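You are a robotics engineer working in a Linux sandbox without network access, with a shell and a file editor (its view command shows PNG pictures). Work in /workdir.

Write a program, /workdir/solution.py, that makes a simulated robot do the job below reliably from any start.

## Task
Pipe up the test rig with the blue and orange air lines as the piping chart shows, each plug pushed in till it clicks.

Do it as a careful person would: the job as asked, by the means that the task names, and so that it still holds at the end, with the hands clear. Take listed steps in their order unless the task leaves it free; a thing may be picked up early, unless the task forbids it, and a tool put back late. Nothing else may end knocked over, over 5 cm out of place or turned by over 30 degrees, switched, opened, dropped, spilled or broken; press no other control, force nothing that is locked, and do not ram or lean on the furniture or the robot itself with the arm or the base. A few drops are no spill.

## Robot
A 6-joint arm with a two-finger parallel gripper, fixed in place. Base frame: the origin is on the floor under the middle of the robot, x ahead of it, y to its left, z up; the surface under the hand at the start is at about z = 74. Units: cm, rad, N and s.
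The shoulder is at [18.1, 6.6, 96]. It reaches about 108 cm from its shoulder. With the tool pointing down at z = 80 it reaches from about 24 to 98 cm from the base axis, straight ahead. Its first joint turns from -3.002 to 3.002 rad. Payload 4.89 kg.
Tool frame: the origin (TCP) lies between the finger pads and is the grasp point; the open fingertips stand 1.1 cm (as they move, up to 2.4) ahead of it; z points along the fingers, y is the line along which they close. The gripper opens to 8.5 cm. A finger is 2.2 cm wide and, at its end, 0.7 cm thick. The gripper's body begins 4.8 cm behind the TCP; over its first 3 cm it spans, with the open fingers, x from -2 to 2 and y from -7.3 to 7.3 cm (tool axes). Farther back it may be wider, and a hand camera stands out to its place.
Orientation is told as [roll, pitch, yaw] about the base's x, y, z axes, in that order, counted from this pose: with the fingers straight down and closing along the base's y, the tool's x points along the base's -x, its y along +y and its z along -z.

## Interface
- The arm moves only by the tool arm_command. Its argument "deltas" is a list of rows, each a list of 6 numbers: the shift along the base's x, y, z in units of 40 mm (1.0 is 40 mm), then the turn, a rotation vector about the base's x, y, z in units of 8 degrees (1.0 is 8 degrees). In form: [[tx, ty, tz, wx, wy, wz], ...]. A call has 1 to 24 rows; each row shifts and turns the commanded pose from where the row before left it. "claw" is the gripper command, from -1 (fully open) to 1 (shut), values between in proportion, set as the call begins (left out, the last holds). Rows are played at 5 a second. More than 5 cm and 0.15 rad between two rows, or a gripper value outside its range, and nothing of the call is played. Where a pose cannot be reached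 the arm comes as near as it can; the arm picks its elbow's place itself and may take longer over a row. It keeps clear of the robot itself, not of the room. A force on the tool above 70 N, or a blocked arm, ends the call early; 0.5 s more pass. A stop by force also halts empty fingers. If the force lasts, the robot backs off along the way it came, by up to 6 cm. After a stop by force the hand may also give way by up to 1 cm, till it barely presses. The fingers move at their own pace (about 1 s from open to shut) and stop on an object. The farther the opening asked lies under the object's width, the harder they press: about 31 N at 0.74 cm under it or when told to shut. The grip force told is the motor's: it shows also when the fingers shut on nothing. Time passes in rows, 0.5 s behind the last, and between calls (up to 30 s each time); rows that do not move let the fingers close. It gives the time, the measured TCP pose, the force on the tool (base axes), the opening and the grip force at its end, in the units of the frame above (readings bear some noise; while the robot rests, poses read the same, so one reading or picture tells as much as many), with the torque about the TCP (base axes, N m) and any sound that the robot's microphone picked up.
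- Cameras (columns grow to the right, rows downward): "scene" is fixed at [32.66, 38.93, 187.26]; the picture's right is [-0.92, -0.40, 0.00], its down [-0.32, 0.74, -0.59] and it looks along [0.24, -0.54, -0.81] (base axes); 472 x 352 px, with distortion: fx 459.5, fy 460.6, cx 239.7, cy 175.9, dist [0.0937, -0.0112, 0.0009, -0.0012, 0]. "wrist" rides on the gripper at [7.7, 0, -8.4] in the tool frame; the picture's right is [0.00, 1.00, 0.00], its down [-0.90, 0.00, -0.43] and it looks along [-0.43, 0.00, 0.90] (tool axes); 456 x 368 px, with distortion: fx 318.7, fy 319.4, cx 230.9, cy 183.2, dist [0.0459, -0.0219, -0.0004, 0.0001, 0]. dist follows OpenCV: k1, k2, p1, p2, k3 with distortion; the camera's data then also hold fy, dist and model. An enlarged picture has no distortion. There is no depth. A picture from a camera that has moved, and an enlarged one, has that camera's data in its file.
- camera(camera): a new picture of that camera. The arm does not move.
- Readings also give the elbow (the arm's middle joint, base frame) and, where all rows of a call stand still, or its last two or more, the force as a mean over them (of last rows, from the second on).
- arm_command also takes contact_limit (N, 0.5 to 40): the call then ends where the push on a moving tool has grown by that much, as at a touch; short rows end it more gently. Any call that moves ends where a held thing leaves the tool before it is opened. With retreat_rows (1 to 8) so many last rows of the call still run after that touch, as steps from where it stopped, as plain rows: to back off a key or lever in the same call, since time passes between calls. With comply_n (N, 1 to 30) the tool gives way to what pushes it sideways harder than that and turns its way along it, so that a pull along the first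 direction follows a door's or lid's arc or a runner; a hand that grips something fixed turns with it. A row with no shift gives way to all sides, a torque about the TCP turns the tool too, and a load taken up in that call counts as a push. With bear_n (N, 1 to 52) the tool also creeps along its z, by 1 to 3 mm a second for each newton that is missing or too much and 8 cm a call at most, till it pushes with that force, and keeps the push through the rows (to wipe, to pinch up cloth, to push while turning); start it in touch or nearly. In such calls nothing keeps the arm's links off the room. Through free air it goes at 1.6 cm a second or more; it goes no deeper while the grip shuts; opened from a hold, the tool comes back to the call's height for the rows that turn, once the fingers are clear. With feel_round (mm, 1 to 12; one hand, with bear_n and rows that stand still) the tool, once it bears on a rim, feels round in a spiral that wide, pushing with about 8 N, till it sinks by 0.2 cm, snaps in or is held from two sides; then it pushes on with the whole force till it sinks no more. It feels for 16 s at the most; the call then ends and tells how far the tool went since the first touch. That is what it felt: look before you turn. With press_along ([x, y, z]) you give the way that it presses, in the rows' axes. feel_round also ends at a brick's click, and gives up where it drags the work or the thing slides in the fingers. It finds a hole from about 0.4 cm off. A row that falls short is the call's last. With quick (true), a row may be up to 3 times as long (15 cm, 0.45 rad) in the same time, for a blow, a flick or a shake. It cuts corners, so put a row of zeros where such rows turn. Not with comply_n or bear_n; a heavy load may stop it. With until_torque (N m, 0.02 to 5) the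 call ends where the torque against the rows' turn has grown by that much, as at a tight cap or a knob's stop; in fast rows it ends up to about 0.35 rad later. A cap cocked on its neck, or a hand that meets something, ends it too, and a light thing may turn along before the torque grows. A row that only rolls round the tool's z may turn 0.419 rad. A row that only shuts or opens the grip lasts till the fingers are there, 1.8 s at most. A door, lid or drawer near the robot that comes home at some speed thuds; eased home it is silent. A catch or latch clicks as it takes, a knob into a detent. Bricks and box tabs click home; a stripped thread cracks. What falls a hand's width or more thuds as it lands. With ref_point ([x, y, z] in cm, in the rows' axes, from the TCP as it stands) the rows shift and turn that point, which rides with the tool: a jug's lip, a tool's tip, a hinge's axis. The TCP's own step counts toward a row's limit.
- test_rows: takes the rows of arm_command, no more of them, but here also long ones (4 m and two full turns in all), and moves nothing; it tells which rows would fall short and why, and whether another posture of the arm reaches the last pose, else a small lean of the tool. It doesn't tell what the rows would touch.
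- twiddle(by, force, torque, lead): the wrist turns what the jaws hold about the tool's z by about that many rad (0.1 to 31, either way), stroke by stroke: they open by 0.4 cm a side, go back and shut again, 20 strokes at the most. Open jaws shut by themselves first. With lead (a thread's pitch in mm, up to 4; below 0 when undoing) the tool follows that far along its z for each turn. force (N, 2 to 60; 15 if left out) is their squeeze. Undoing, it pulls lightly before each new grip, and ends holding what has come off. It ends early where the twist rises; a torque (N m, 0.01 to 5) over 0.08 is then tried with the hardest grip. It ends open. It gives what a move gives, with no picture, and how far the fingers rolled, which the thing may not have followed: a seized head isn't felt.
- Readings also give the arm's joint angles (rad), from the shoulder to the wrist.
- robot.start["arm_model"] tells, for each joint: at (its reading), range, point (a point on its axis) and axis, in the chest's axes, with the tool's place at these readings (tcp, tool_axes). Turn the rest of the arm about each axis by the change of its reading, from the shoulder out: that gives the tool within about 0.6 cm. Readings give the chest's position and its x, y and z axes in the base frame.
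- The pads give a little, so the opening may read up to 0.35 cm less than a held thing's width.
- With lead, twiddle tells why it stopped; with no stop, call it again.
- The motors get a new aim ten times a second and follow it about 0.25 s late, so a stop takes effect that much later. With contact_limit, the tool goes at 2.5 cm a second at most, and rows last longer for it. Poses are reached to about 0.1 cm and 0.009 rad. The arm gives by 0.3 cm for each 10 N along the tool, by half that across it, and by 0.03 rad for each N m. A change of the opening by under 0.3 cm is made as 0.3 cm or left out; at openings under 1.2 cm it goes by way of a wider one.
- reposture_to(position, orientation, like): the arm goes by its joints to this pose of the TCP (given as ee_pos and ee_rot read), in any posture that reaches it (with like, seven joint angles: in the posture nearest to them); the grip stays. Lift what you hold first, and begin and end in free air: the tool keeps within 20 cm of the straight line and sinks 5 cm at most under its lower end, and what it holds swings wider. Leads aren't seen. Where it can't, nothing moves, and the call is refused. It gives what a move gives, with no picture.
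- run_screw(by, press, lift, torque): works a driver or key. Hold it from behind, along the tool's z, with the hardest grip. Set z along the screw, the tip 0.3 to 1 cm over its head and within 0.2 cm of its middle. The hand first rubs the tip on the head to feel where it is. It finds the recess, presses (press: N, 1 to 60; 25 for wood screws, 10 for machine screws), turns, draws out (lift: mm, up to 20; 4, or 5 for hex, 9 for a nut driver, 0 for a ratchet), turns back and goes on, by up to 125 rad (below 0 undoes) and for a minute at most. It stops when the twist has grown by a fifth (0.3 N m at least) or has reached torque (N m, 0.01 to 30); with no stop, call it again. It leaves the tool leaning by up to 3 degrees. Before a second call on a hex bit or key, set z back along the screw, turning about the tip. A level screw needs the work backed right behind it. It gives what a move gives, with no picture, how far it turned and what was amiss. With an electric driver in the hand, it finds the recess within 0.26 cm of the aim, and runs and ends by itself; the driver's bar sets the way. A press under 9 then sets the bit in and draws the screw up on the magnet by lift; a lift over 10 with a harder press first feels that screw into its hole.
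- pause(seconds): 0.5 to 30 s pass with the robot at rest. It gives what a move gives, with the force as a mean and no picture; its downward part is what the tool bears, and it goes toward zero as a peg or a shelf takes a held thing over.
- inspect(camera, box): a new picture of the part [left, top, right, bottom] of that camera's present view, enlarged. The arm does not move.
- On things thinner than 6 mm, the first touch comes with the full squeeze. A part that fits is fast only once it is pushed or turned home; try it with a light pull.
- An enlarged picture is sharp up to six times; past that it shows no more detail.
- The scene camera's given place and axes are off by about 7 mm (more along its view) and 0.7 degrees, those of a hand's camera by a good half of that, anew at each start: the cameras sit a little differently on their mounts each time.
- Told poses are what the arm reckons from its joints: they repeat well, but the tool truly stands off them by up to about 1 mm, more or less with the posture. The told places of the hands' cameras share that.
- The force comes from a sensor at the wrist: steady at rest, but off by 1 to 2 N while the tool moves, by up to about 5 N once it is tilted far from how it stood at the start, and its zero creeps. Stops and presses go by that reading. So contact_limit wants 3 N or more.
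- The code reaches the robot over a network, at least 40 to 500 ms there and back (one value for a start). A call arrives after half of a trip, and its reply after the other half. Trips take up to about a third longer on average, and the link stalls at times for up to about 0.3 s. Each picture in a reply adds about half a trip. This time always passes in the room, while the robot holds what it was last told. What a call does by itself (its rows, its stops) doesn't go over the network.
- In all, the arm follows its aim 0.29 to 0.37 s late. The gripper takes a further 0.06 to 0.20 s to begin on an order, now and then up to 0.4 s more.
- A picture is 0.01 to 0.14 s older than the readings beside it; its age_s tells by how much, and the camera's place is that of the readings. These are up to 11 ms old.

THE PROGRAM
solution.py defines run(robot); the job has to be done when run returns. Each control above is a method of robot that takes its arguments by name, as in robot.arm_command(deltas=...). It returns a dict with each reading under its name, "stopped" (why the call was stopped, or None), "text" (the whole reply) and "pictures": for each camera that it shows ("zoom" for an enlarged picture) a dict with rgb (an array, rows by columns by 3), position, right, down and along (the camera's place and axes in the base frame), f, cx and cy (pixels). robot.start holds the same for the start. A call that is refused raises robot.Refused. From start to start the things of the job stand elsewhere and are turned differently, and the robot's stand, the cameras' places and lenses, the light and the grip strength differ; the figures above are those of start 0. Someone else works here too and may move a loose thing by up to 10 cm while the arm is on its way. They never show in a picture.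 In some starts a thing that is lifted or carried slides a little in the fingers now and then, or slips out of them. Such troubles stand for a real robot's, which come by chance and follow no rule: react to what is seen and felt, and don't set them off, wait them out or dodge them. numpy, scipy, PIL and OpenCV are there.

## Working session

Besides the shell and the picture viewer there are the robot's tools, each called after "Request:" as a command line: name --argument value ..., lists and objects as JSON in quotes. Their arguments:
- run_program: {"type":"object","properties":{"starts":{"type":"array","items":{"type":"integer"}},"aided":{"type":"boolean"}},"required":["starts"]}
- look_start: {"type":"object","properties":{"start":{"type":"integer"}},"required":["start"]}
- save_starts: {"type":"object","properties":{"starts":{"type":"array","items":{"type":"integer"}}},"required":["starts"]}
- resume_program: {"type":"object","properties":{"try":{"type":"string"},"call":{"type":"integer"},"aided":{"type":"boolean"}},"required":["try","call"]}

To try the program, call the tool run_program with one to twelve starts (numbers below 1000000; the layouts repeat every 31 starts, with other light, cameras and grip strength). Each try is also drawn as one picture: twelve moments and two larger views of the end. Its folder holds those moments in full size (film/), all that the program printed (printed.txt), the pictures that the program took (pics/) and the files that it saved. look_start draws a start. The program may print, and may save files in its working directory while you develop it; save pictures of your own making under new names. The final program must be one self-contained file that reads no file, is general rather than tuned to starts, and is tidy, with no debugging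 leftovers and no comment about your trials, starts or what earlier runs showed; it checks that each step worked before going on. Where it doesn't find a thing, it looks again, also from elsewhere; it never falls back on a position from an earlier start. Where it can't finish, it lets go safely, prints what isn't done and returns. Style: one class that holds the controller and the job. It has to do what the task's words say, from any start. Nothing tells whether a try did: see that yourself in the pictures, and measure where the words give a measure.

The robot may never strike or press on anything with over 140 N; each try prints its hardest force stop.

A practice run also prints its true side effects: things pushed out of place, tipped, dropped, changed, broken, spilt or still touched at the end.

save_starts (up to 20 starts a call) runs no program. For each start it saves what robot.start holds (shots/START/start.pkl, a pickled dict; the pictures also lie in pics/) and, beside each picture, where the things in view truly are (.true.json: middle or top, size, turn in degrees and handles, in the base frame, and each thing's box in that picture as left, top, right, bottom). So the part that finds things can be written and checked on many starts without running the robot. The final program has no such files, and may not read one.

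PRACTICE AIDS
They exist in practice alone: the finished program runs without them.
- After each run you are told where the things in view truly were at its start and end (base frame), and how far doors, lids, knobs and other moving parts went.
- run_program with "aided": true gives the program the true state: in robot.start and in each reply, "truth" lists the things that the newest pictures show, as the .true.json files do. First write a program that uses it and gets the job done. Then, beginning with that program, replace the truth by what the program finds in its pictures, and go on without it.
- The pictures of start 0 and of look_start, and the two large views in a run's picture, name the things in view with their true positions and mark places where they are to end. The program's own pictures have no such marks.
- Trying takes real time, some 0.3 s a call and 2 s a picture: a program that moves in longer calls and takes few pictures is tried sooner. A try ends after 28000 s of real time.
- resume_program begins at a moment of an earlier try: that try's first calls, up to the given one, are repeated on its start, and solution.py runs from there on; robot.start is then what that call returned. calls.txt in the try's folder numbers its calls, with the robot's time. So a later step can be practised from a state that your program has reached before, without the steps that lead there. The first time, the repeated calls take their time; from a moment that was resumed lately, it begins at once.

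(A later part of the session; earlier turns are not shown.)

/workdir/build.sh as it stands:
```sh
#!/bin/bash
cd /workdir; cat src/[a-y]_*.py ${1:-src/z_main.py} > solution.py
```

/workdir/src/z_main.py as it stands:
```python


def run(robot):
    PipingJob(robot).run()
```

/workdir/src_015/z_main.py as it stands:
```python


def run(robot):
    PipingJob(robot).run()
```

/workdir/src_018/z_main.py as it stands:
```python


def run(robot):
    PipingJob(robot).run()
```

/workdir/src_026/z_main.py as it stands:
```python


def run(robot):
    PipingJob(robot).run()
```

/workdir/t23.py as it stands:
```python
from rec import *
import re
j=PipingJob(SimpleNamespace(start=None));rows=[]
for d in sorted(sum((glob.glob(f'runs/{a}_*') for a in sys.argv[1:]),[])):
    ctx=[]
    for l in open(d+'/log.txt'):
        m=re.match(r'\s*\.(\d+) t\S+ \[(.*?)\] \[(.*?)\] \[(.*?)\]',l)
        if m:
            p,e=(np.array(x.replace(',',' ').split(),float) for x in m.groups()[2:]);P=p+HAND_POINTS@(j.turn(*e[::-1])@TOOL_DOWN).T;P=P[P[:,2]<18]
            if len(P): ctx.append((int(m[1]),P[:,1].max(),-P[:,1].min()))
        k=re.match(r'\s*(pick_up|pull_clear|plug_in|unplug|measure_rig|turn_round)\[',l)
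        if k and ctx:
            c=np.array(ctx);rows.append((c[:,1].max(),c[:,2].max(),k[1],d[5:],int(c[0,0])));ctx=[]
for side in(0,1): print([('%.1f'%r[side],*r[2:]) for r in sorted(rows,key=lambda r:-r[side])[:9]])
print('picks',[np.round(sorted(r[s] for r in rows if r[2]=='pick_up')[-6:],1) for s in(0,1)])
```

Request:
run_program --starts '[125,132,134,136,140,144,147,151,124,128,129,143]' --aided false

```text
start 125: the program ran to its end; ended at 1021 s after 502 calls; force stops 0; side effects: none; picture: runs/027_start125/film.png
truly, at the start (base frame, cm): blue air line middle [56.5, -42.0, 74.3]; blue line plug middle [66.0, -33.6, 74.7], turned -63.0 degrees; blue line plug middle [69.1, -38.3, 74.7], turned -60.0 degrees; orange air line middle [51.4, -29.0, 74.3]; orange line plug middle [62.2, -22.0, 74.7], turned -70.0 degrees; orange line plug middle [64.2, -27.2, 74.7], turned -70.0 degrees; blue air line middle [47.6, 3.4, 74.4]; blue line plug middle [60.0, -0.6, 74.7], turned -120.0 degrees; blue line plug middle [57.0, -5.4, 74.7], turned -120.0 degrees; orange air line middle [56.3, -7.0, 74.3]; orange line plug middle [68.7, -10.5, 74.7], turned -118.0 degrees; orange line plug middle [66.0, -15.4, 74.7], turned -118.0 degrees; blue air line middle [48.4, -57.8, 74.3]; blue line plug middle [60.8, -58.8, 74.7], turned -107.0 degrees; blue line plug middle [60.0, -64.3, 74.7], turned -110.0 degrees; orange air line middle [59.6, -60.6, 75.0]
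truly, at the end (base frame, cm): blue air line middle [63.7, -32.0, 76.4]; blue line plug middle [73.5, -16.9, 78.2], turned -90.0 degrees; blue line plug middle [73.5, -46.9, 78.2], turned -90.0 degrees; orange air line middle [63.9, -36.2, 76.0]; orange line plug middle [73.5, -21.1, 78.2], turned -90.0 degrees; orange line plug middle [73.5, -51.1, 78.2], turned -90.0 degrees; blue air line middle [62.2, -15.0, 76.1]; blue line plug middle [73.6, -4.4, 78.2], turned -90.0 degrees; blue line plug middle [73.5, -25.9, 78.2], turned -90.0 degrees; orange air line middle [62.2, -19.4, 75.9]; orange line plug middle [73.5, -8.6, 78.2], turned -90.0 degrees; orange line plug middle [73.6, -30.1, 78.2], turned -90.0 degrees; blue air line middle [62.8, -48.0, 76.4]; blue line plug middle [73.5, -34.9, 78.1], turned -90.0 degrees; blue line plug middle [73.6, -60.9, 78.2], turned -90.0 degrees; orange air line middle [61.8, -47.9, 76.0]
seated 12 calls 502 sim 1020.6 real 1528

start 132: the program ran to its end; ended at 1095 s after 476 calls; force stops 0; side effects: none; picture: runs/027_start132/film.png
truly, at the start (base frame, cm): blue air line middle [48.5, -21.0, 74.3]; blue line plug middle [61.4, -19.8, 74.7], turned -97.0 degrees; blue line plug middle [60.6, -25.4, 74.7], turned -97.0 degrees; orange air line middle [52.3, -12.8, 74.3]; orange line plug middle [64.5, -8.8, 74.7], turned -85.0 degrees; orange line plug middle [65.0, -14.4, 74.7], turned -85.0 degrees; blue air line middle [51.1, 19.1, 74.3]; blue line plug middle [63.6, 16.1, 74.7], turned -116.0 degrees; blue line plug middle [61.2, 11.1, 74.7], turned -116.0 degrees; orange air line middle [57.8, 7.1, 74.3]; orange line plug middle [70.4, 4.3, 74.7], turned -115.0 degrees; orange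 line plug middle [68.0, -0.8, 74.7], turned -115.0 degrees; blue air line middle [48.3, -50.0, 74.3]; blue line plug middle [59.4, -43.3, 74.7], turned -71.0 degrees; blue line plug middle [61.2, -48.6, 74.7], turned -71.0 degrees; orange air line middle [53.9, -31.5, 74.3]
truly, at the end (base frame, cm): blue air line middle [63.8, -16.7, 76.3]; blue line plug middle [73.5, -1.9, 78.2], turned -90.0 degrees; blue line plug middle [73.5, -31.9, 78.2], turned -90.0 degrees; orange air line middle [63.9, -21.1, 76.1]; orange line plug middle [73.5, -6.1, 78.2], turned -90.0 degrees; orange line plug middle [73.5, -36.1, 78.2], turned -90.0 degrees; blue air line middle [62.1, -0.1, 76.1]; blue line plug middle [73.5, 10.6, 78.2], turned -90.0 degrees; blue line plug middle [73.5, -10.9, 78.1], turned -90.0 degrees; orange air line middle [62.2, -4.3, 75.9]; orange line plug middle [73.5, 6.4, 78.2], turned -90.0 degrees; orange line plug middle [73.5, -15.1, 78.2], turned -90.0 degrees; blue air line middle [62.9, -32.9, 76.2]; blue line plug middle [73.5, -19.9, 78.2], turned -90.0 degrees; blue line plug middle [73.6, -45.9, 78.2], turned -90.0 degrees; orange air line middle [61.8, -33.0, 75.7]
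seated 12 calls 476 sim 1093.6 real 1503

start 134: the program ran to its end; ended at 1321 s after 545 calls; force stops 0; side effects: none; picture: runs/027_start134/film.png
truly, at the start (base frame, cm): blue air line middle [53.4, -37.0, 74.3]; blue line plug middle [66.2, -38.1, 74.7], turned -108.0 degrees; blue line plug middle [64.5, -43.5, 74.7], turned -108.0 degrees; orange air line middle [55.6, -27.9, 74.3]; orange line plug middle [68.4, -27.8, 74.7], turned -102.0 degrees; orange line plug middle [67.3, -33.3, 74.7], turned -102.0 degrees; blue air line middle [55.0, -12.6, 74.3]; blue line plug middle [65.3, -4.8, 74.7], turned -65.0 degrees; blue line plug middle [67.6, -9.9, 74.7], turned -65.0 degrees; orange air line middle [49.4, -18.1, 74.4]; orange line plug middle [61.7, -14.8, 74.7], turned -85.0 degrees; orange line plug middle [62.2, -20.6, 74.7], turned -91.0 degrees; blue air line middle [41.9, -61.0, 74.3]; blue line plug middle [54.6, -61.7, 74.7], turned -105.0 degrees; blue line plug middle [53.4, -67.2, 74.7], turned -108.0 degrees; orange air line middle [49.1, -56.4, 74.3]
truly, at the end (base frame, cm): blue air line middle [63.9, -37.6, 76.1]; blue line plug middle [73.5, -21.9, 78.2], turned -89.0 degrees; blue line plug middle [73.6, -51.9, 78.2], turned -90.0 degrees; orange air line middle [64.0, -40.6, 76.2]; orange line plug middle [73.6, -26.1, 78.2], turned -90.0 degrees; orange line plug middle [73.5, -56.1, 78.2], turned -90.0 degrees; blue air line middle [62.3, -20.0, 76.1]; blue line plug middle [73.6, -9.4, 78.2], turned -90.0 degrees; blue line plug middle [73.6, -30.9, 78.2], turned -90.0 degrees; orange air line middle [62.2, -24.3, 76.1]; orange line plug middle [73.5, -13.6, 78.2], turned -90.0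 degrees; orange line plug middle [73.6, -35.1, 78.2], turned -90.0 degrees; blue air line middle [62.9, -52.8, 76.3]; blue line plug middle [73.5, -39.9, 78.1], turned -90.0 degrees; blue line plug middle [73.6, -65.9, 78.2], turned -90.0 degrees; orange air line middle [61.8, -53.2, 75.8]
seated 12 calls 545 sim 1319.9 real 1846

start 136: the program ran to its end; ended at 948 s after 462 calls; force stops 0; side effects: none; picture: runs/027_start136/film.png
truly, at the start (base frame, cm): blue air line middle [56.8, -29.5, 74.3]; blue line plug middle [69.7, -28.5, 74.7], turned -98.0 degrees; blue line plug middle [68.9, -34.1, 74.7], turned -98.0 degrees; orange air line middle [62.1, -19.9, 74.3]; orange line plug middle [75.0, -19.2, 74.7], turned -99.0 degrees; orange line plug middle [74.1, -24.7, 74.7], turned -99.0 degrees; blue air line middle [53.0, 4.6, 74.3]; blue line plug middle [65.4, 1.1, 74.7], turned -118.0 degrees; blue line plug middle [62.8, -3.8, 74.7], turned -118.0 degrees; orange air line middle [62.5, -8.1, 74.3]; orange line plug middle [73.0, -0.6, 74.7], turned -70.0 degrees; orange line plug middle [75.0, -5.9, 74.7], turned -70.0 degrees; blue air line middle [60.5, -63.8, 74.3]; blue line plug middle [70.0, -55.1, 74.7], turned -60.0 degrees; blue line plug middle [72.8, -60.0, 74.7], turned -60.0 degrees; orange air line middle [60.1, -47.2, 74.3]
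truly, at the end (base frame, cm): blue air line middle [68.8, -27.6, 76.2]; blue line plug middle [78.6, -11.9, 78.2], turned -90.0 degrees; blue line plug middle [78.5, -41.9, 78.2], turned -90.0 degrees; orange air line middle [69.1, -30.5, 76.2]; orange line plug middle [78.6, -16.1, 78.2], turned -90.0 degrees; orange line plug middle [78.5, -46.1, 78.2], turned -90.0 degrees; blue air line middle [67.2, -10.1, 76.1]; blue line plug middle [78.6, 0.6, 78.2], turned -90.0 degrees; blue line plug middle [78.6, -20.9, 78.1], turned -90.0 degrees; orange air line middle [67.2, -14.6, 76.0]; orange line plug middle [78.6, -3.6, 78.2], turned -90.0 degrees; orange line plug middle [78.5, -25.1, 78.2], turned -90.0 degrees; blue air line middle [67.9, -43.0, 76.2]; blue line plug middle [78.5, -29.9, 78.2], turned -90.0 degrees; blue line plug middle [78.6, -55.9, 78.2], turned -90.0 degrees; orange air line middle [66.8, -43.3, 75.8]
seated 12 calls 462 sim 947.6 real 1408

start 140: the program ran to its end; ended at 1067 s after 484 calls; force stops 0; side effects: none; picture: runs/027_start140/film.png
truly, at the start (base frame, cm): blue air line middle [49.2, -35.5, 74.4]; blue line plug middle [59.0, -27.4, 74.7], turned -64.0 degrees; blue line plug middle [61.7, -32.2, 74.7], turned -67.0 degrees; orange air line middle [57.5, -24.5, 74.3]; orange line plug middle [68.1, -25.3, 74.7], turned -79.0 degrees; orange line plug middle [69.2, -30.8, 74.7], turned -79.0 degrees; blue air line middle [54.7, 10.1, 74.3]; blue line plug middle [66.5, 4.8, 74.7], turned -126.0 degrees; blue line plug middle [63.2, 0.3, 74.7], turned -126.0 degrees; orange air line middle [50.2, -6.6, 74.3]; orange line plug middle [63.0, -8.4, 74.7], turned -111.0 degrees; orange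 line plug middle [61.0, -13.6, 74.7], turned -111.0 degrees; blue air line middle [56.5, -51.9, 74.3]; blue line plug middle [68.6, -56.4, 74.7], turned -123.0 degrees; blue line plug middle [65.5, -61.1, 74.7], turned -123.0 degrees; orange air line middle [51.3, -38.6, 74.5]
truly, at the end (base frame, cm): blue air line middle [63.8, -27.0, 76.1]; blue line plug middle [73.6, -11.9, 78.2], turned -90.0 degrees; blue line plug middle [73.5, -41.9, 78.2], turned -90.0 degrees; orange air line middle [64.4, -30.3, 76.2]; orange line plug middle [73.5, -16.1, 78.2], turned -90.0 degrees; orange line plug middle [73.5, -46.1, 78.2], turned -90.0 degrees; blue air line middle [62.2, -10.1, 76.0]; blue line plug middle [73.5, 0.6, 78.2], turned -90.0 degrees; blue line plug middle [73.5, -20.9, 78.1], turned -90.0 degrees; orange air line middle [62.2, -14.3, 76.0]; orange line plug middle [73.5, -3.6, 78.2], turned -90.0 degrees; orange line plug middle [73.6, -25.1, 78.2], turned -90.0 degrees; blue air line middle [63.0, -42.1, 76.3]; blue line plug middle [73.6, -29.9, 78.2], turned -90.0 degrees; blue line plug middle [73.5, -55.9, 78.2], turned -90.0 degrees; orange air line middle [61.8, -42.9, 75.7]
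seated 12 calls 484 sim 1066.3 real 1583

start 144: the program ran to its end; ended at 1057 s after 511 calls; force stops 0; side effects: none; picture: runs/027_start144/film.png
truly, at the start (base frame, cm): blue air line middle [66.9, -23.6, 74.3]; blue line plug middle [79.8, -23.9, 74.7], turned -104.0 degrees; blue line plug middle [78.4, -29.3, 74.7], turned -104.0 degrees; orange air line middle [66.9, -12.6, 74.3]; orange line plug middle [79.8, -12.6, 74.7], turned -102.0 degrees; orange line plug middle [78.5, -18.0, 74.7], turned -102.0 degrees; blue air line middle [64.4, 1.5, 74.4]; blue line plug middle [75.7, 7.8, 74.7], turned -71.0 degrees; blue line plug middle [77.0, 2.9, 74.7], turned -70.0 degrees; orange air line middle [73.0, -4.0, 74.4]; orange line plug middle [85.6, -2.5, 74.7], turned -95.0 degrees; orange line plug middle [85.4, -8.1, 74.7], turned -94.0 degrees; blue air line middle [63.2, -46.3, 74.3]; blue line plug middle [75.7, -49.8, 74.7], turned -118.0 degrees; blue line plug middle [73.0, -54.7, 74.7], turned -118.0 degrees; orange air line middle [70.5, -35.2, 74.3]
truly, at the end (base frame, cm): blue air line middle [78.9, -22.7, 76.3]; blue line plug middle [88.5, -6.9, 78.2], turned -90.0 degrees; blue line plug middle [88.6, -36.9, 78.2], turned -90.0 degrees; orange air line middle [79.0, -25.3, 76.2]; orange line plug middle [88.5, -11.1, 78.2], turned -90.0 degrees; orange line plug middle [88.6, -41.1, 78.2], turned -90.0 degrees; blue air line middle [77.2, -5.2, 76.0]; blue line plug middle [88.6, 5.6, 78.2], turned -90.0 degrees; blue line plug middle [88.6, -15.9, 78.2], turned -90.0 degrees; orange air line middle [77.5, -9.8, 76.3]; orange line plug middle [88.5, -20.1, 78.2], turned 90.0 degrees; orange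 line plug middle [88.5, 1.4, 78.2], turned 90.0 degrees; blue air line middle [77.9, -37.9, 76.3]; blue line plug middle [88.5, -24.9, 78.1], turned -90.0 degrees; blue line plug middle [88.6, -50.9, 78.2], turned -90.0 degrees; orange air line middle [76.8, -38.0, 75.7]
seated 12 calls 511 sim 1056.5 real 1677

start 147: the program ran to its end; ended at 1112 s after 482 calls; force stops 0; side effects: none; picture: runs/027_start147/film.png
truly, at the start (base frame, cm): blue air line middle [66.9, -22.7, 74.3]; blue line plug middle [79.7, -21.4, 74.7], turned -97.0 degrees; blue line plug middle [79.1, -26.9, 74.7], turned -97.0 degrees; orange air line middle [68.6, -9.3, 74.4]; orange line plug middle [81.2, -11.8, 74.7], turned -115.0 degrees; orange line plug middle [78.9, -17.1, 74.7], turned -116.0 degrees; blue air line middle [71.1, 17.8, 74.3]; blue line plug middle [83.9, 16.9, 74.7], turned -107.0 degrees; blue line plug middle [82.3, 11.5, 74.7], turned -107.0 degrees; orange air line middle [71.5, 0.0, 74.3]; orange line plug middle [82.6, 6.3, 74.7], turned -72.0 degrees; orange line plug middle [84.4, 1.0, 74.7], turned -72.0 degrees; blue air line middle [70.3, -47.1, 74.3]; blue line plug middle [81.7, -41.1, 74.7], turned -75.0 degrees; blue line plug middle [83.2, -46.5, 74.7], turned -75.0 degrees; orange air line middle [61.6, -31.2, 74.3]
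truly, at the end (base frame, cm): blue air line middle [78.9, -17.6, 76.2]; blue line plug middle [88.6, -1.9, 78.2], turned -90.0 degrees; blue line plug middle [88.5, -31.9, 78.2], turned -90.0 degrees; orange air line middle [79.0, -20.3, 76.1]; orange line plug middle [88.5, -6.1, 78.2], turned -90.0 degrees; orange line plug middle [88.5, -36.1, 78.2], turned -90.0 degrees; blue air line middle [77.2, -0.4, 76.1]; blue line plug middle [88.6, 10.6, 78.2], turned -90.0 degrees; blue line plug middle [88.5, -10.9, 78.1], turned -90.0 degrees; orange air line middle [77.3, -4.1, 75.9]; orange line plug middle [88.5, 6.4, 78.2], turned -90.0 degrees; orange line plug middle [88.5, -15.1, 78.2], turned -90.0 degrees; blue air line middle [77.8, -32.9, 76.4]; blue line plug middle [88.5, -19.9, 78.1], turned -90.0 degrees; blue line plug middle [88.6, -45.9, 78.2], turned -90.0 degrees; orange air line middle [76.7, -33.0, 76.0]
seated 12 calls 482 sim 1111.0 real 1610

start 151: the program ran to its end; ended at 1059 s after 450 calls; force stops 0; side effects: none; picture: runs/027_start151/film.png
truly, at the start (base frame, cm): blue air line middle [59.3, -22.8, 74.3]; blue line plug middle [72.1, -23.4, 74.7], turned -105.0 degrees; blue line plug middle [70.7, -28.8, 74.7], turned -105.0 degrees; orange air line middle [62.3, -15.3, 74.3]; orange line plug middle [74.9, -12.9, 74.7], turned -92.0 degrees; orange line plug middle [74.7, -18.5, 74.7], turned -92.0 degrees; blue air line middle [65.1, 19.4, 74.3]; blue line plug middle [77.4, 15.6, 74.7], turned -120.0 degrees; blue line plug middle [74.7, 10.7, 74.7], turned -120.0 degrees; orange air line middle [62.4, 2.7, 74.3]; orange line plug middle [74.7, -0.9, 74.7], turned -119.0 degrees; orange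 line plug middle [72.0, -5.8, 74.7], turned -119.0 degrees; blue air line middle [61.5, -55.9, 74.3]; blue line plug middle [71.9, -48.4, 74.7], turned -67.0 degrees; blue line plug middle [74.2, -53.6, 74.7], turned -67.0 degrees; orange air line middle [49.7, -31.1, 74.3]
truly, at the end (base frame, cm): blue air line middle [68.9, -22.5, 76.1]; blue line plug middle [78.5, -6.9, 78.2], turned -90.0 degrees; blue line plug middle [78.5, -36.9, 78.2], turned -90.0 degrees; orange air line middle [69.1, -25.4, 76.1]; orange line plug middle [78.6, -11.1, 78.2], turned -90.0 degrees; orange line plug middle [78.5, -41.1, 78.2], turned -90.0 degrees; blue air line middle [70.2, -5.2, 77.1]; blue line plug middle [78.6, 5.6, 78.2], turned -90.0 degrees; blue line plug middle [78.5, -15.9, 78.2], turned -90.0 degrees; orange air line middle [67.3, -9.5, 75.9]; orange line plug middle [78.6, 1.4, 78.2], turned -90.0 degrees; orange line plug middle [78.5, -20.1, 78.2], turned -90.0 degrees; blue air line middle [68.0, -37.9, 76.0]; blue line plug middle [78.6, -24.9, 78.2], turned -89.0 degrees; blue line plug middle [78.5, -50.9, 78.2], turned -90.0 degrees; orange air line middle [66.8, -38.0, 76.0]
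seated 12 calls 450 sim 1058.0 real 1507

start 124: the program ran to its end; ended at 1355 s after 517 calls; force stops 0; side effects: none; picture: runs/027_start124/film.png
truly, at the start (base frame, cm): blue air line middle [52.9, -33.0, 74.3]; blue line plug middle [65.8, -34.0, 74.7], turned -107.0 degrees; blue line plug middle [64.1, -39.3, 74.7], turned -107.0 degrees; orange air line middle [50.2, -24.0, 74.3]; orange line plug middle [63.1, -23.2, 74.7], turned -99.0 degrees; orange line plug middle [62.2, -28.7, 74.7], turned -99.0 degrees; blue air line middle [54.4, -1.8, 74.3]; blue line plug middle [67.2, -2.9, 74.7], turned -107.0 degrees; blue line plug middle [65.5, -8.2, 74.7], turned -107.0 degrees; orange air line middle [56.7, -18.2, 74.3]; orange line plug middle [67.4, -13.9, 74.7], turned -62.0 degrees; orange line plug middle [70.0, -18.8, 74.7], turned -62.0 degrees; blue air line middle [51.6, -52.0, 74.4]; blue line plug middle [63.5, -57.1, 74.7], turned -123.0 degrees; blue line plug middle [60.1, -61.4, 74.7], turned -128.0 degrees; orange air line middle [56.7, -55.8, 74.4]
truly, at the end (base frame, cm): blue air line middle [63.8, -31.9, 76.2]; blue line plug middle [73.5, -16.9, 78.2], turned -90.0 degrees; blue line plug middle [73.5, -46.9, 78.2], turned -90.0 degrees; orange air line middle [63.8, -36.1, 76.4]; orange line plug middle [73.5, -21.1, 78.2], turned -90.0 degrees; orange line plug middle [73.5, -51.1, 78.2], turned -90.0 degrees; blue air line middle [62.2, -15.4, 75.9]; blue line plug middle [73.5, -4.4, 78.2], turned -90.0 degrees; blue line plug middle [73.5, -25.9, 78.2], turned -90.0 degrees; orange air line middle [62.5, -17.9, 76.0]; orange line plug middle [73.5, -8.6, 78.2], turned -90.0 degrees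; orange line plug middle [73.6, -30.1, 78.2], turned -90.0 degrees; blue air line middle [62.9, -48.1, 76.1]; blue line plug middle [73.6, -34.9, 78.2], turned -90.0 degrees; blue line plug middle [73.5, -60.9, 78.2], turned -90.0 degrees; orange air line middle [61.9, -48.0, 75.7]
seated 12 calls 517 sim 1353.0 real 1852

start 128: the program ran to its end; ended at 1117 s after 492 calls; force stops 0; side effects: none; picture: runs/027_start128/film.png
truly, at the start (base frame, cm): blue air line middle [51.4, -42.0, 74.4]; blue line plug middle [61.2, -33.4, 74.7], turned -61.0 degrees; blue line plug middle [63.7, -38.5, 74.7], turned -62.0 degrees; orange air line middle [56.9, -26.0, 74.3]; orange line plug middle [69.8, -26.3, 74.7], turned -104.0 degrees; orange line plug middle [68.5, -31.7, 74.7], turned -104.0 degrees; blue air line middle [42.7, -8.8, 74.2]; blue line plug middle [55.5, -8.8, 74.7], turned -103.0 degrees; blue line plug middle [54.4, -14.3, 74.7], turned -102.0 degrees; orange air line middle [57.6, -8.4, 74.3]; orange line plug middle [70.2, -5.4, 74.7], turned -89.0 degrees; orange line plug middle [70.2, -11.1, 74.7], turned -89.0 degrees; blue air line middle [58.5, -69.1, 74.3]; blue line plug middle [70.1, -63.4, 74.7], turned -76.0 degrees; blue line plug middle [71.4, -68.8, 74.7], turned -76.0 degrees; orange air line middle [46.0, -44.8, 74.3]
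truly, at the end (base frame, cm): blue air line middle [63.9, -32.4, 76.0]; blue line plug middle [73.6, -16.9, 78.2], turned -89.0 degrees; blue line plug middle [73.5, -46.9, 78.2], turned -91.0 degrees; orange air line middle [64.1, -35.5, 76.0]; orange line plug middle [73.6, -21.1, 78.2], turned -90.0 degrees; orange line plug middle [73.6, -51.1, 78.2], turned -90.0 degrees; blue air line middle [62.2, -15.2, 76.0]; blue line plug middle [73.6, -4.4, 78.1], turned -90.0 degrees; blue line plug middle [73.6, -25.9, 78.2], turned -90.0 degrees; orange air line middle [62.2, -19.5, 76.0]; orange line plug middle [73.5, -8.6, 78.2], turned -90.0 degrees; orange line plug middle [73.6, -30.1, 78.2], turned -90.0 degrees; blue air line middle [62.9, -47.2, 76.3]; blue line plug middle [73.6, -34.9, 78.1], turned -90.0 degrees; blue line plug middle [73.6, -60.9, 78.2], turned -90.0 degrees; orange air line middle [61.8, -47.8, 75.8]
seated 12 calls 492 sim 1115.8 real 1619

start 129: the program ran to its end; ended at 1151 s after 463 calls; force stops 0; side effects: none; picture: runs/027_start129/film.png
truly, at the start (base frame, cm): blue air line middle [60.5, -35.3, 74.3]; blue line plug middle [72.6, -31.1, 74.7], turned -83.0 degrees; blue line plug middle [73.3, -36.7, 74.7], turned -83.0 degrees; orange air line middle [61.1, -22.8, 74.3]; orange line plug middle [73.6, -19.8, 74.7], turned -89.0 degrees; orange line plug middle [73.7, -25.4, 74.7], turned -89.0 degrees; blue air line middle [53.8, -2.5, 74.3]; blue line plug middle [66.3, 1.4, 74.7], turned -86.0 degrees; blue line plug middle [66.4, -4.3, 74.7], turned -86.0 degrees; orange air line middle [60.9, -4.2, 74.3]; orange line plug middle [73.9, -3.7, 74.7], turned -101.0 degrees; orange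 line plug middle [72.6, -9.2, 74.7], turned -100.0 degrees; blue air line middle [59.2, -57.7, 74.3]; blue line plug middle [70.9, -52.4, 74.7], turned -78.0 degrees; blue line plug middle [72.1, -57.9, 74.7], turned -78.0 degrees; orange air line middle [66.6, -40.7, 74.3]
truly, at the end (base frame, cm): blue air line middle [73.9, -27.7, 76.3]; blue line plug middle [83.5, -11.9, 78.2], turned -90.0 degrees; blue line plug middle [83.6, -41.9, 78.2], turned -90.0 degrees; orange air line middle [74.0, -30.3, 76.2]; orange line plug middle [83.5, -16.1, 78.2], turned -90.0 degrees; orange line plug middle [83.6, -46.1, 78.2], turned -90.0 degrees; blue air line middle [72.2, -10.0, 76.0]; blue line plug middle [83.5, 0.6, 78.2], turned -90.0 degrees; blue line plug middle [83.6, -20.9, 78.2], turned -90.0 degrees; orange air line middle [72.3, -13.9, 75.9]; orange line plug middle [83.6, -3.6, 78.2], turned -90.0 degrees; orange line plug middle [83.5, -25.1, 78.2], turned -91.0 degrees; blue air line middle [72.9, -43.0, 76.4]; blue line plug middle [83.5, -29.9, 78.2], turned -90.0 degrees; blue line plug middle [83.6, -55.9, 78.2], turned -90.0 degrees; orange air line middle [72.2, -44.9, 75.8]
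seated 12 calls 463 sim 1149.5 real 1596

start 143: the program ran to its end; ended at 1015 s after 465 calls; force stops 0; side effects: none; picture: runs/027_start143/film.png
truly, at the start (base frame, cm): blue air line middle [56.4, -36.5, 74.3]; blue line plug middle [66.5, -31.4, 74.7], turned -54.0 degrees; blue line plug middle [69.8, -35.9, 74.7], turned -54.0 degrees; orange air line middle [57.5, -24.5, 74.3]; orange line plug middle [68.1, -17.3, 74.7], turned -68.0 degrees; orange line plug middle [70.2, -22.5, 74.7], turned -68.0 degrees; blue air line middle [60.6, 7.3, 74.3]; blue line plug middle [73.2, 4.9, 74.7], turned -106.0 degrees; blue line plug middle [71.1, -0.3, 74.7], turned -116.0 degrees; orange air line middle [60.8, -2.9, 74.3]; orange line plug middle [73.4, -5.4, 74.7], turned -113.0 degrees; orange line plug middle [71.0, -10.5, 74.7], turned -116.0 degrees; blue air line middle [61.3, -50.5, 74.3]; blue line plug middle [74.4, -51.6, 74.7], turned -115.0 degrees; blue line plug middle [72.0, -56.7, 74.7], turned -115.0 degrees; orange air line middle [51.8, -42.8, 74.3]
truly, at the end (base frame, cm): blue air line middle [69.2, -27.0, 76.2]; blue line plug middle [78.6, -11.9, 78.2], turned -91.0 degrees; blue line plug middle [78.6, -41.9, 78.2], turned -90.0 degrees; orange air line middle [69.0, -30.2, 76.2]; orange line plug middle [78.5, -16.1, 78.2], turned -90.0 degrees; orange line plug middle [78.5, -46.1, 78.2], turned -91.0 degrees; blue air line middle [67.2, -10.9, 76.1]; blue line plug middle [78.6, 0.6, 78.2], turned -90.0 degrees; blue line plug middle [78.6, -20.9, 78.2], turned -90.0 degrees; orange air line middle [67.5, -13.2, 76.1]; orange line plug middle [78.6, -3.6, 78.2], turned -90.0 degrees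; orange line plug middle [78.6, -25.1, 78.2], turned -91.0 degrees; blue air line middle [68.0, -43.3, 76.0]; blue line plug middle [78.6, -29.9, 78.2], turned -90.0 degrees; blue line plug middle [78.6, -55.9, 78.2], turned -90.0 degrees; orange air line middle [66.7, -42.8, 76.0]
seated 12 calls 465 sim 1013.8 real 1548
```

```bash
cd /workdir && ./build.sh; python3 summ.py 027 | sed -E 's/p[0-9]+@[0-9]+ \|/./g; s/ seated 12 calls//; s/sim.*//' | cut -c1-330; python3 t23.py 027 | cut -c1-250
```

```text
== 027_start124 517 
. . pull . pull . . . . . pull . . . pull . pull . . pull . . STOP.440 . pull . .
== 027_start125 502 
. . . . . . pull . . pull . . pull . pull . . pull . . . pull . .
== 027_start128 492 
read_wiring:None . . pull . . . . . held@238(p0.357 s1.00) . pull . . . pull . . pull . . pull . .
== 027_start129 463 
. . pull . . . . . . pull . . pull . . . . pull . .
== 027_start132 476 
. . . . . . pull . . pull . . . pull . pull . . . pull . .
== 027_start134 545 
. . . pull . pull . . . . pull . . pull . . pull . pull . . pull . . . pull . .
== 027_start136 462 
. . . . . pull . . . . . pull . pull . . . pull . .
== 027_start140 484 
. . . pull . . . . . pull . pull . . . . . pull . pull . .
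== 027_start143 465 
. . . pull . . . . . . pull . . . pull . . pull . .
== 027_start144 511 
. . . . . . pull . . pull . pull . . pull . . . . pull . pull . .
== 027_start147 482 
read_wiring:None . . . . pull . . . . pull . pull . . . . . pull . pull . .
== 027_start151 450 
read_wiring:None . . . . . pull . . . . . pull . . pull STOP.374 . . .
[('45.9', 'plug_in', '027_start151', 395), ('45.9', 'pick_up', '027_start151', 389), ('45.6', 'pull_clear', '027_start143', 119), ('43.8', 'pull_clear', '027_start151', 373), ('41.9', 'plug_in', '027_start147', 241), ('41.9', 'pick_up', '027_start147
[('44.4', 'plug_in', '027_start128', 235), ('44.3', 'pick_up', '027_start128', 230), ('42.4', 'pull_clear', '027_start129', 414), ('40.2', 'pick_up', '027_start140', 228), ('40.1', 'plug_in', '027_start140', 234), ('39.6', 'pick_up', '027_start136', 
picks [array([39.5, 39.9, 40.7, 41.1, 41.9, 45.9]), array([38.4, 38.7, 39.1, 39.6, 40.2, 44.3])]
```

```bash
cd /workdir && ./build.sh && wc solution.py && ls src && diff -r src src_026 && echo same; python3 -m pyflakes solution.py 2>&1 | head
```

```text
 1192  7712 67053 solution.py
a_head.py
b_motion.py
c_rig.py
d_lines.py
e_plug.py
f_hand.py
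g_job.py
z_dev.py
z_main.py
z_survey.py
same
python3.13: No module named pyflakes
```

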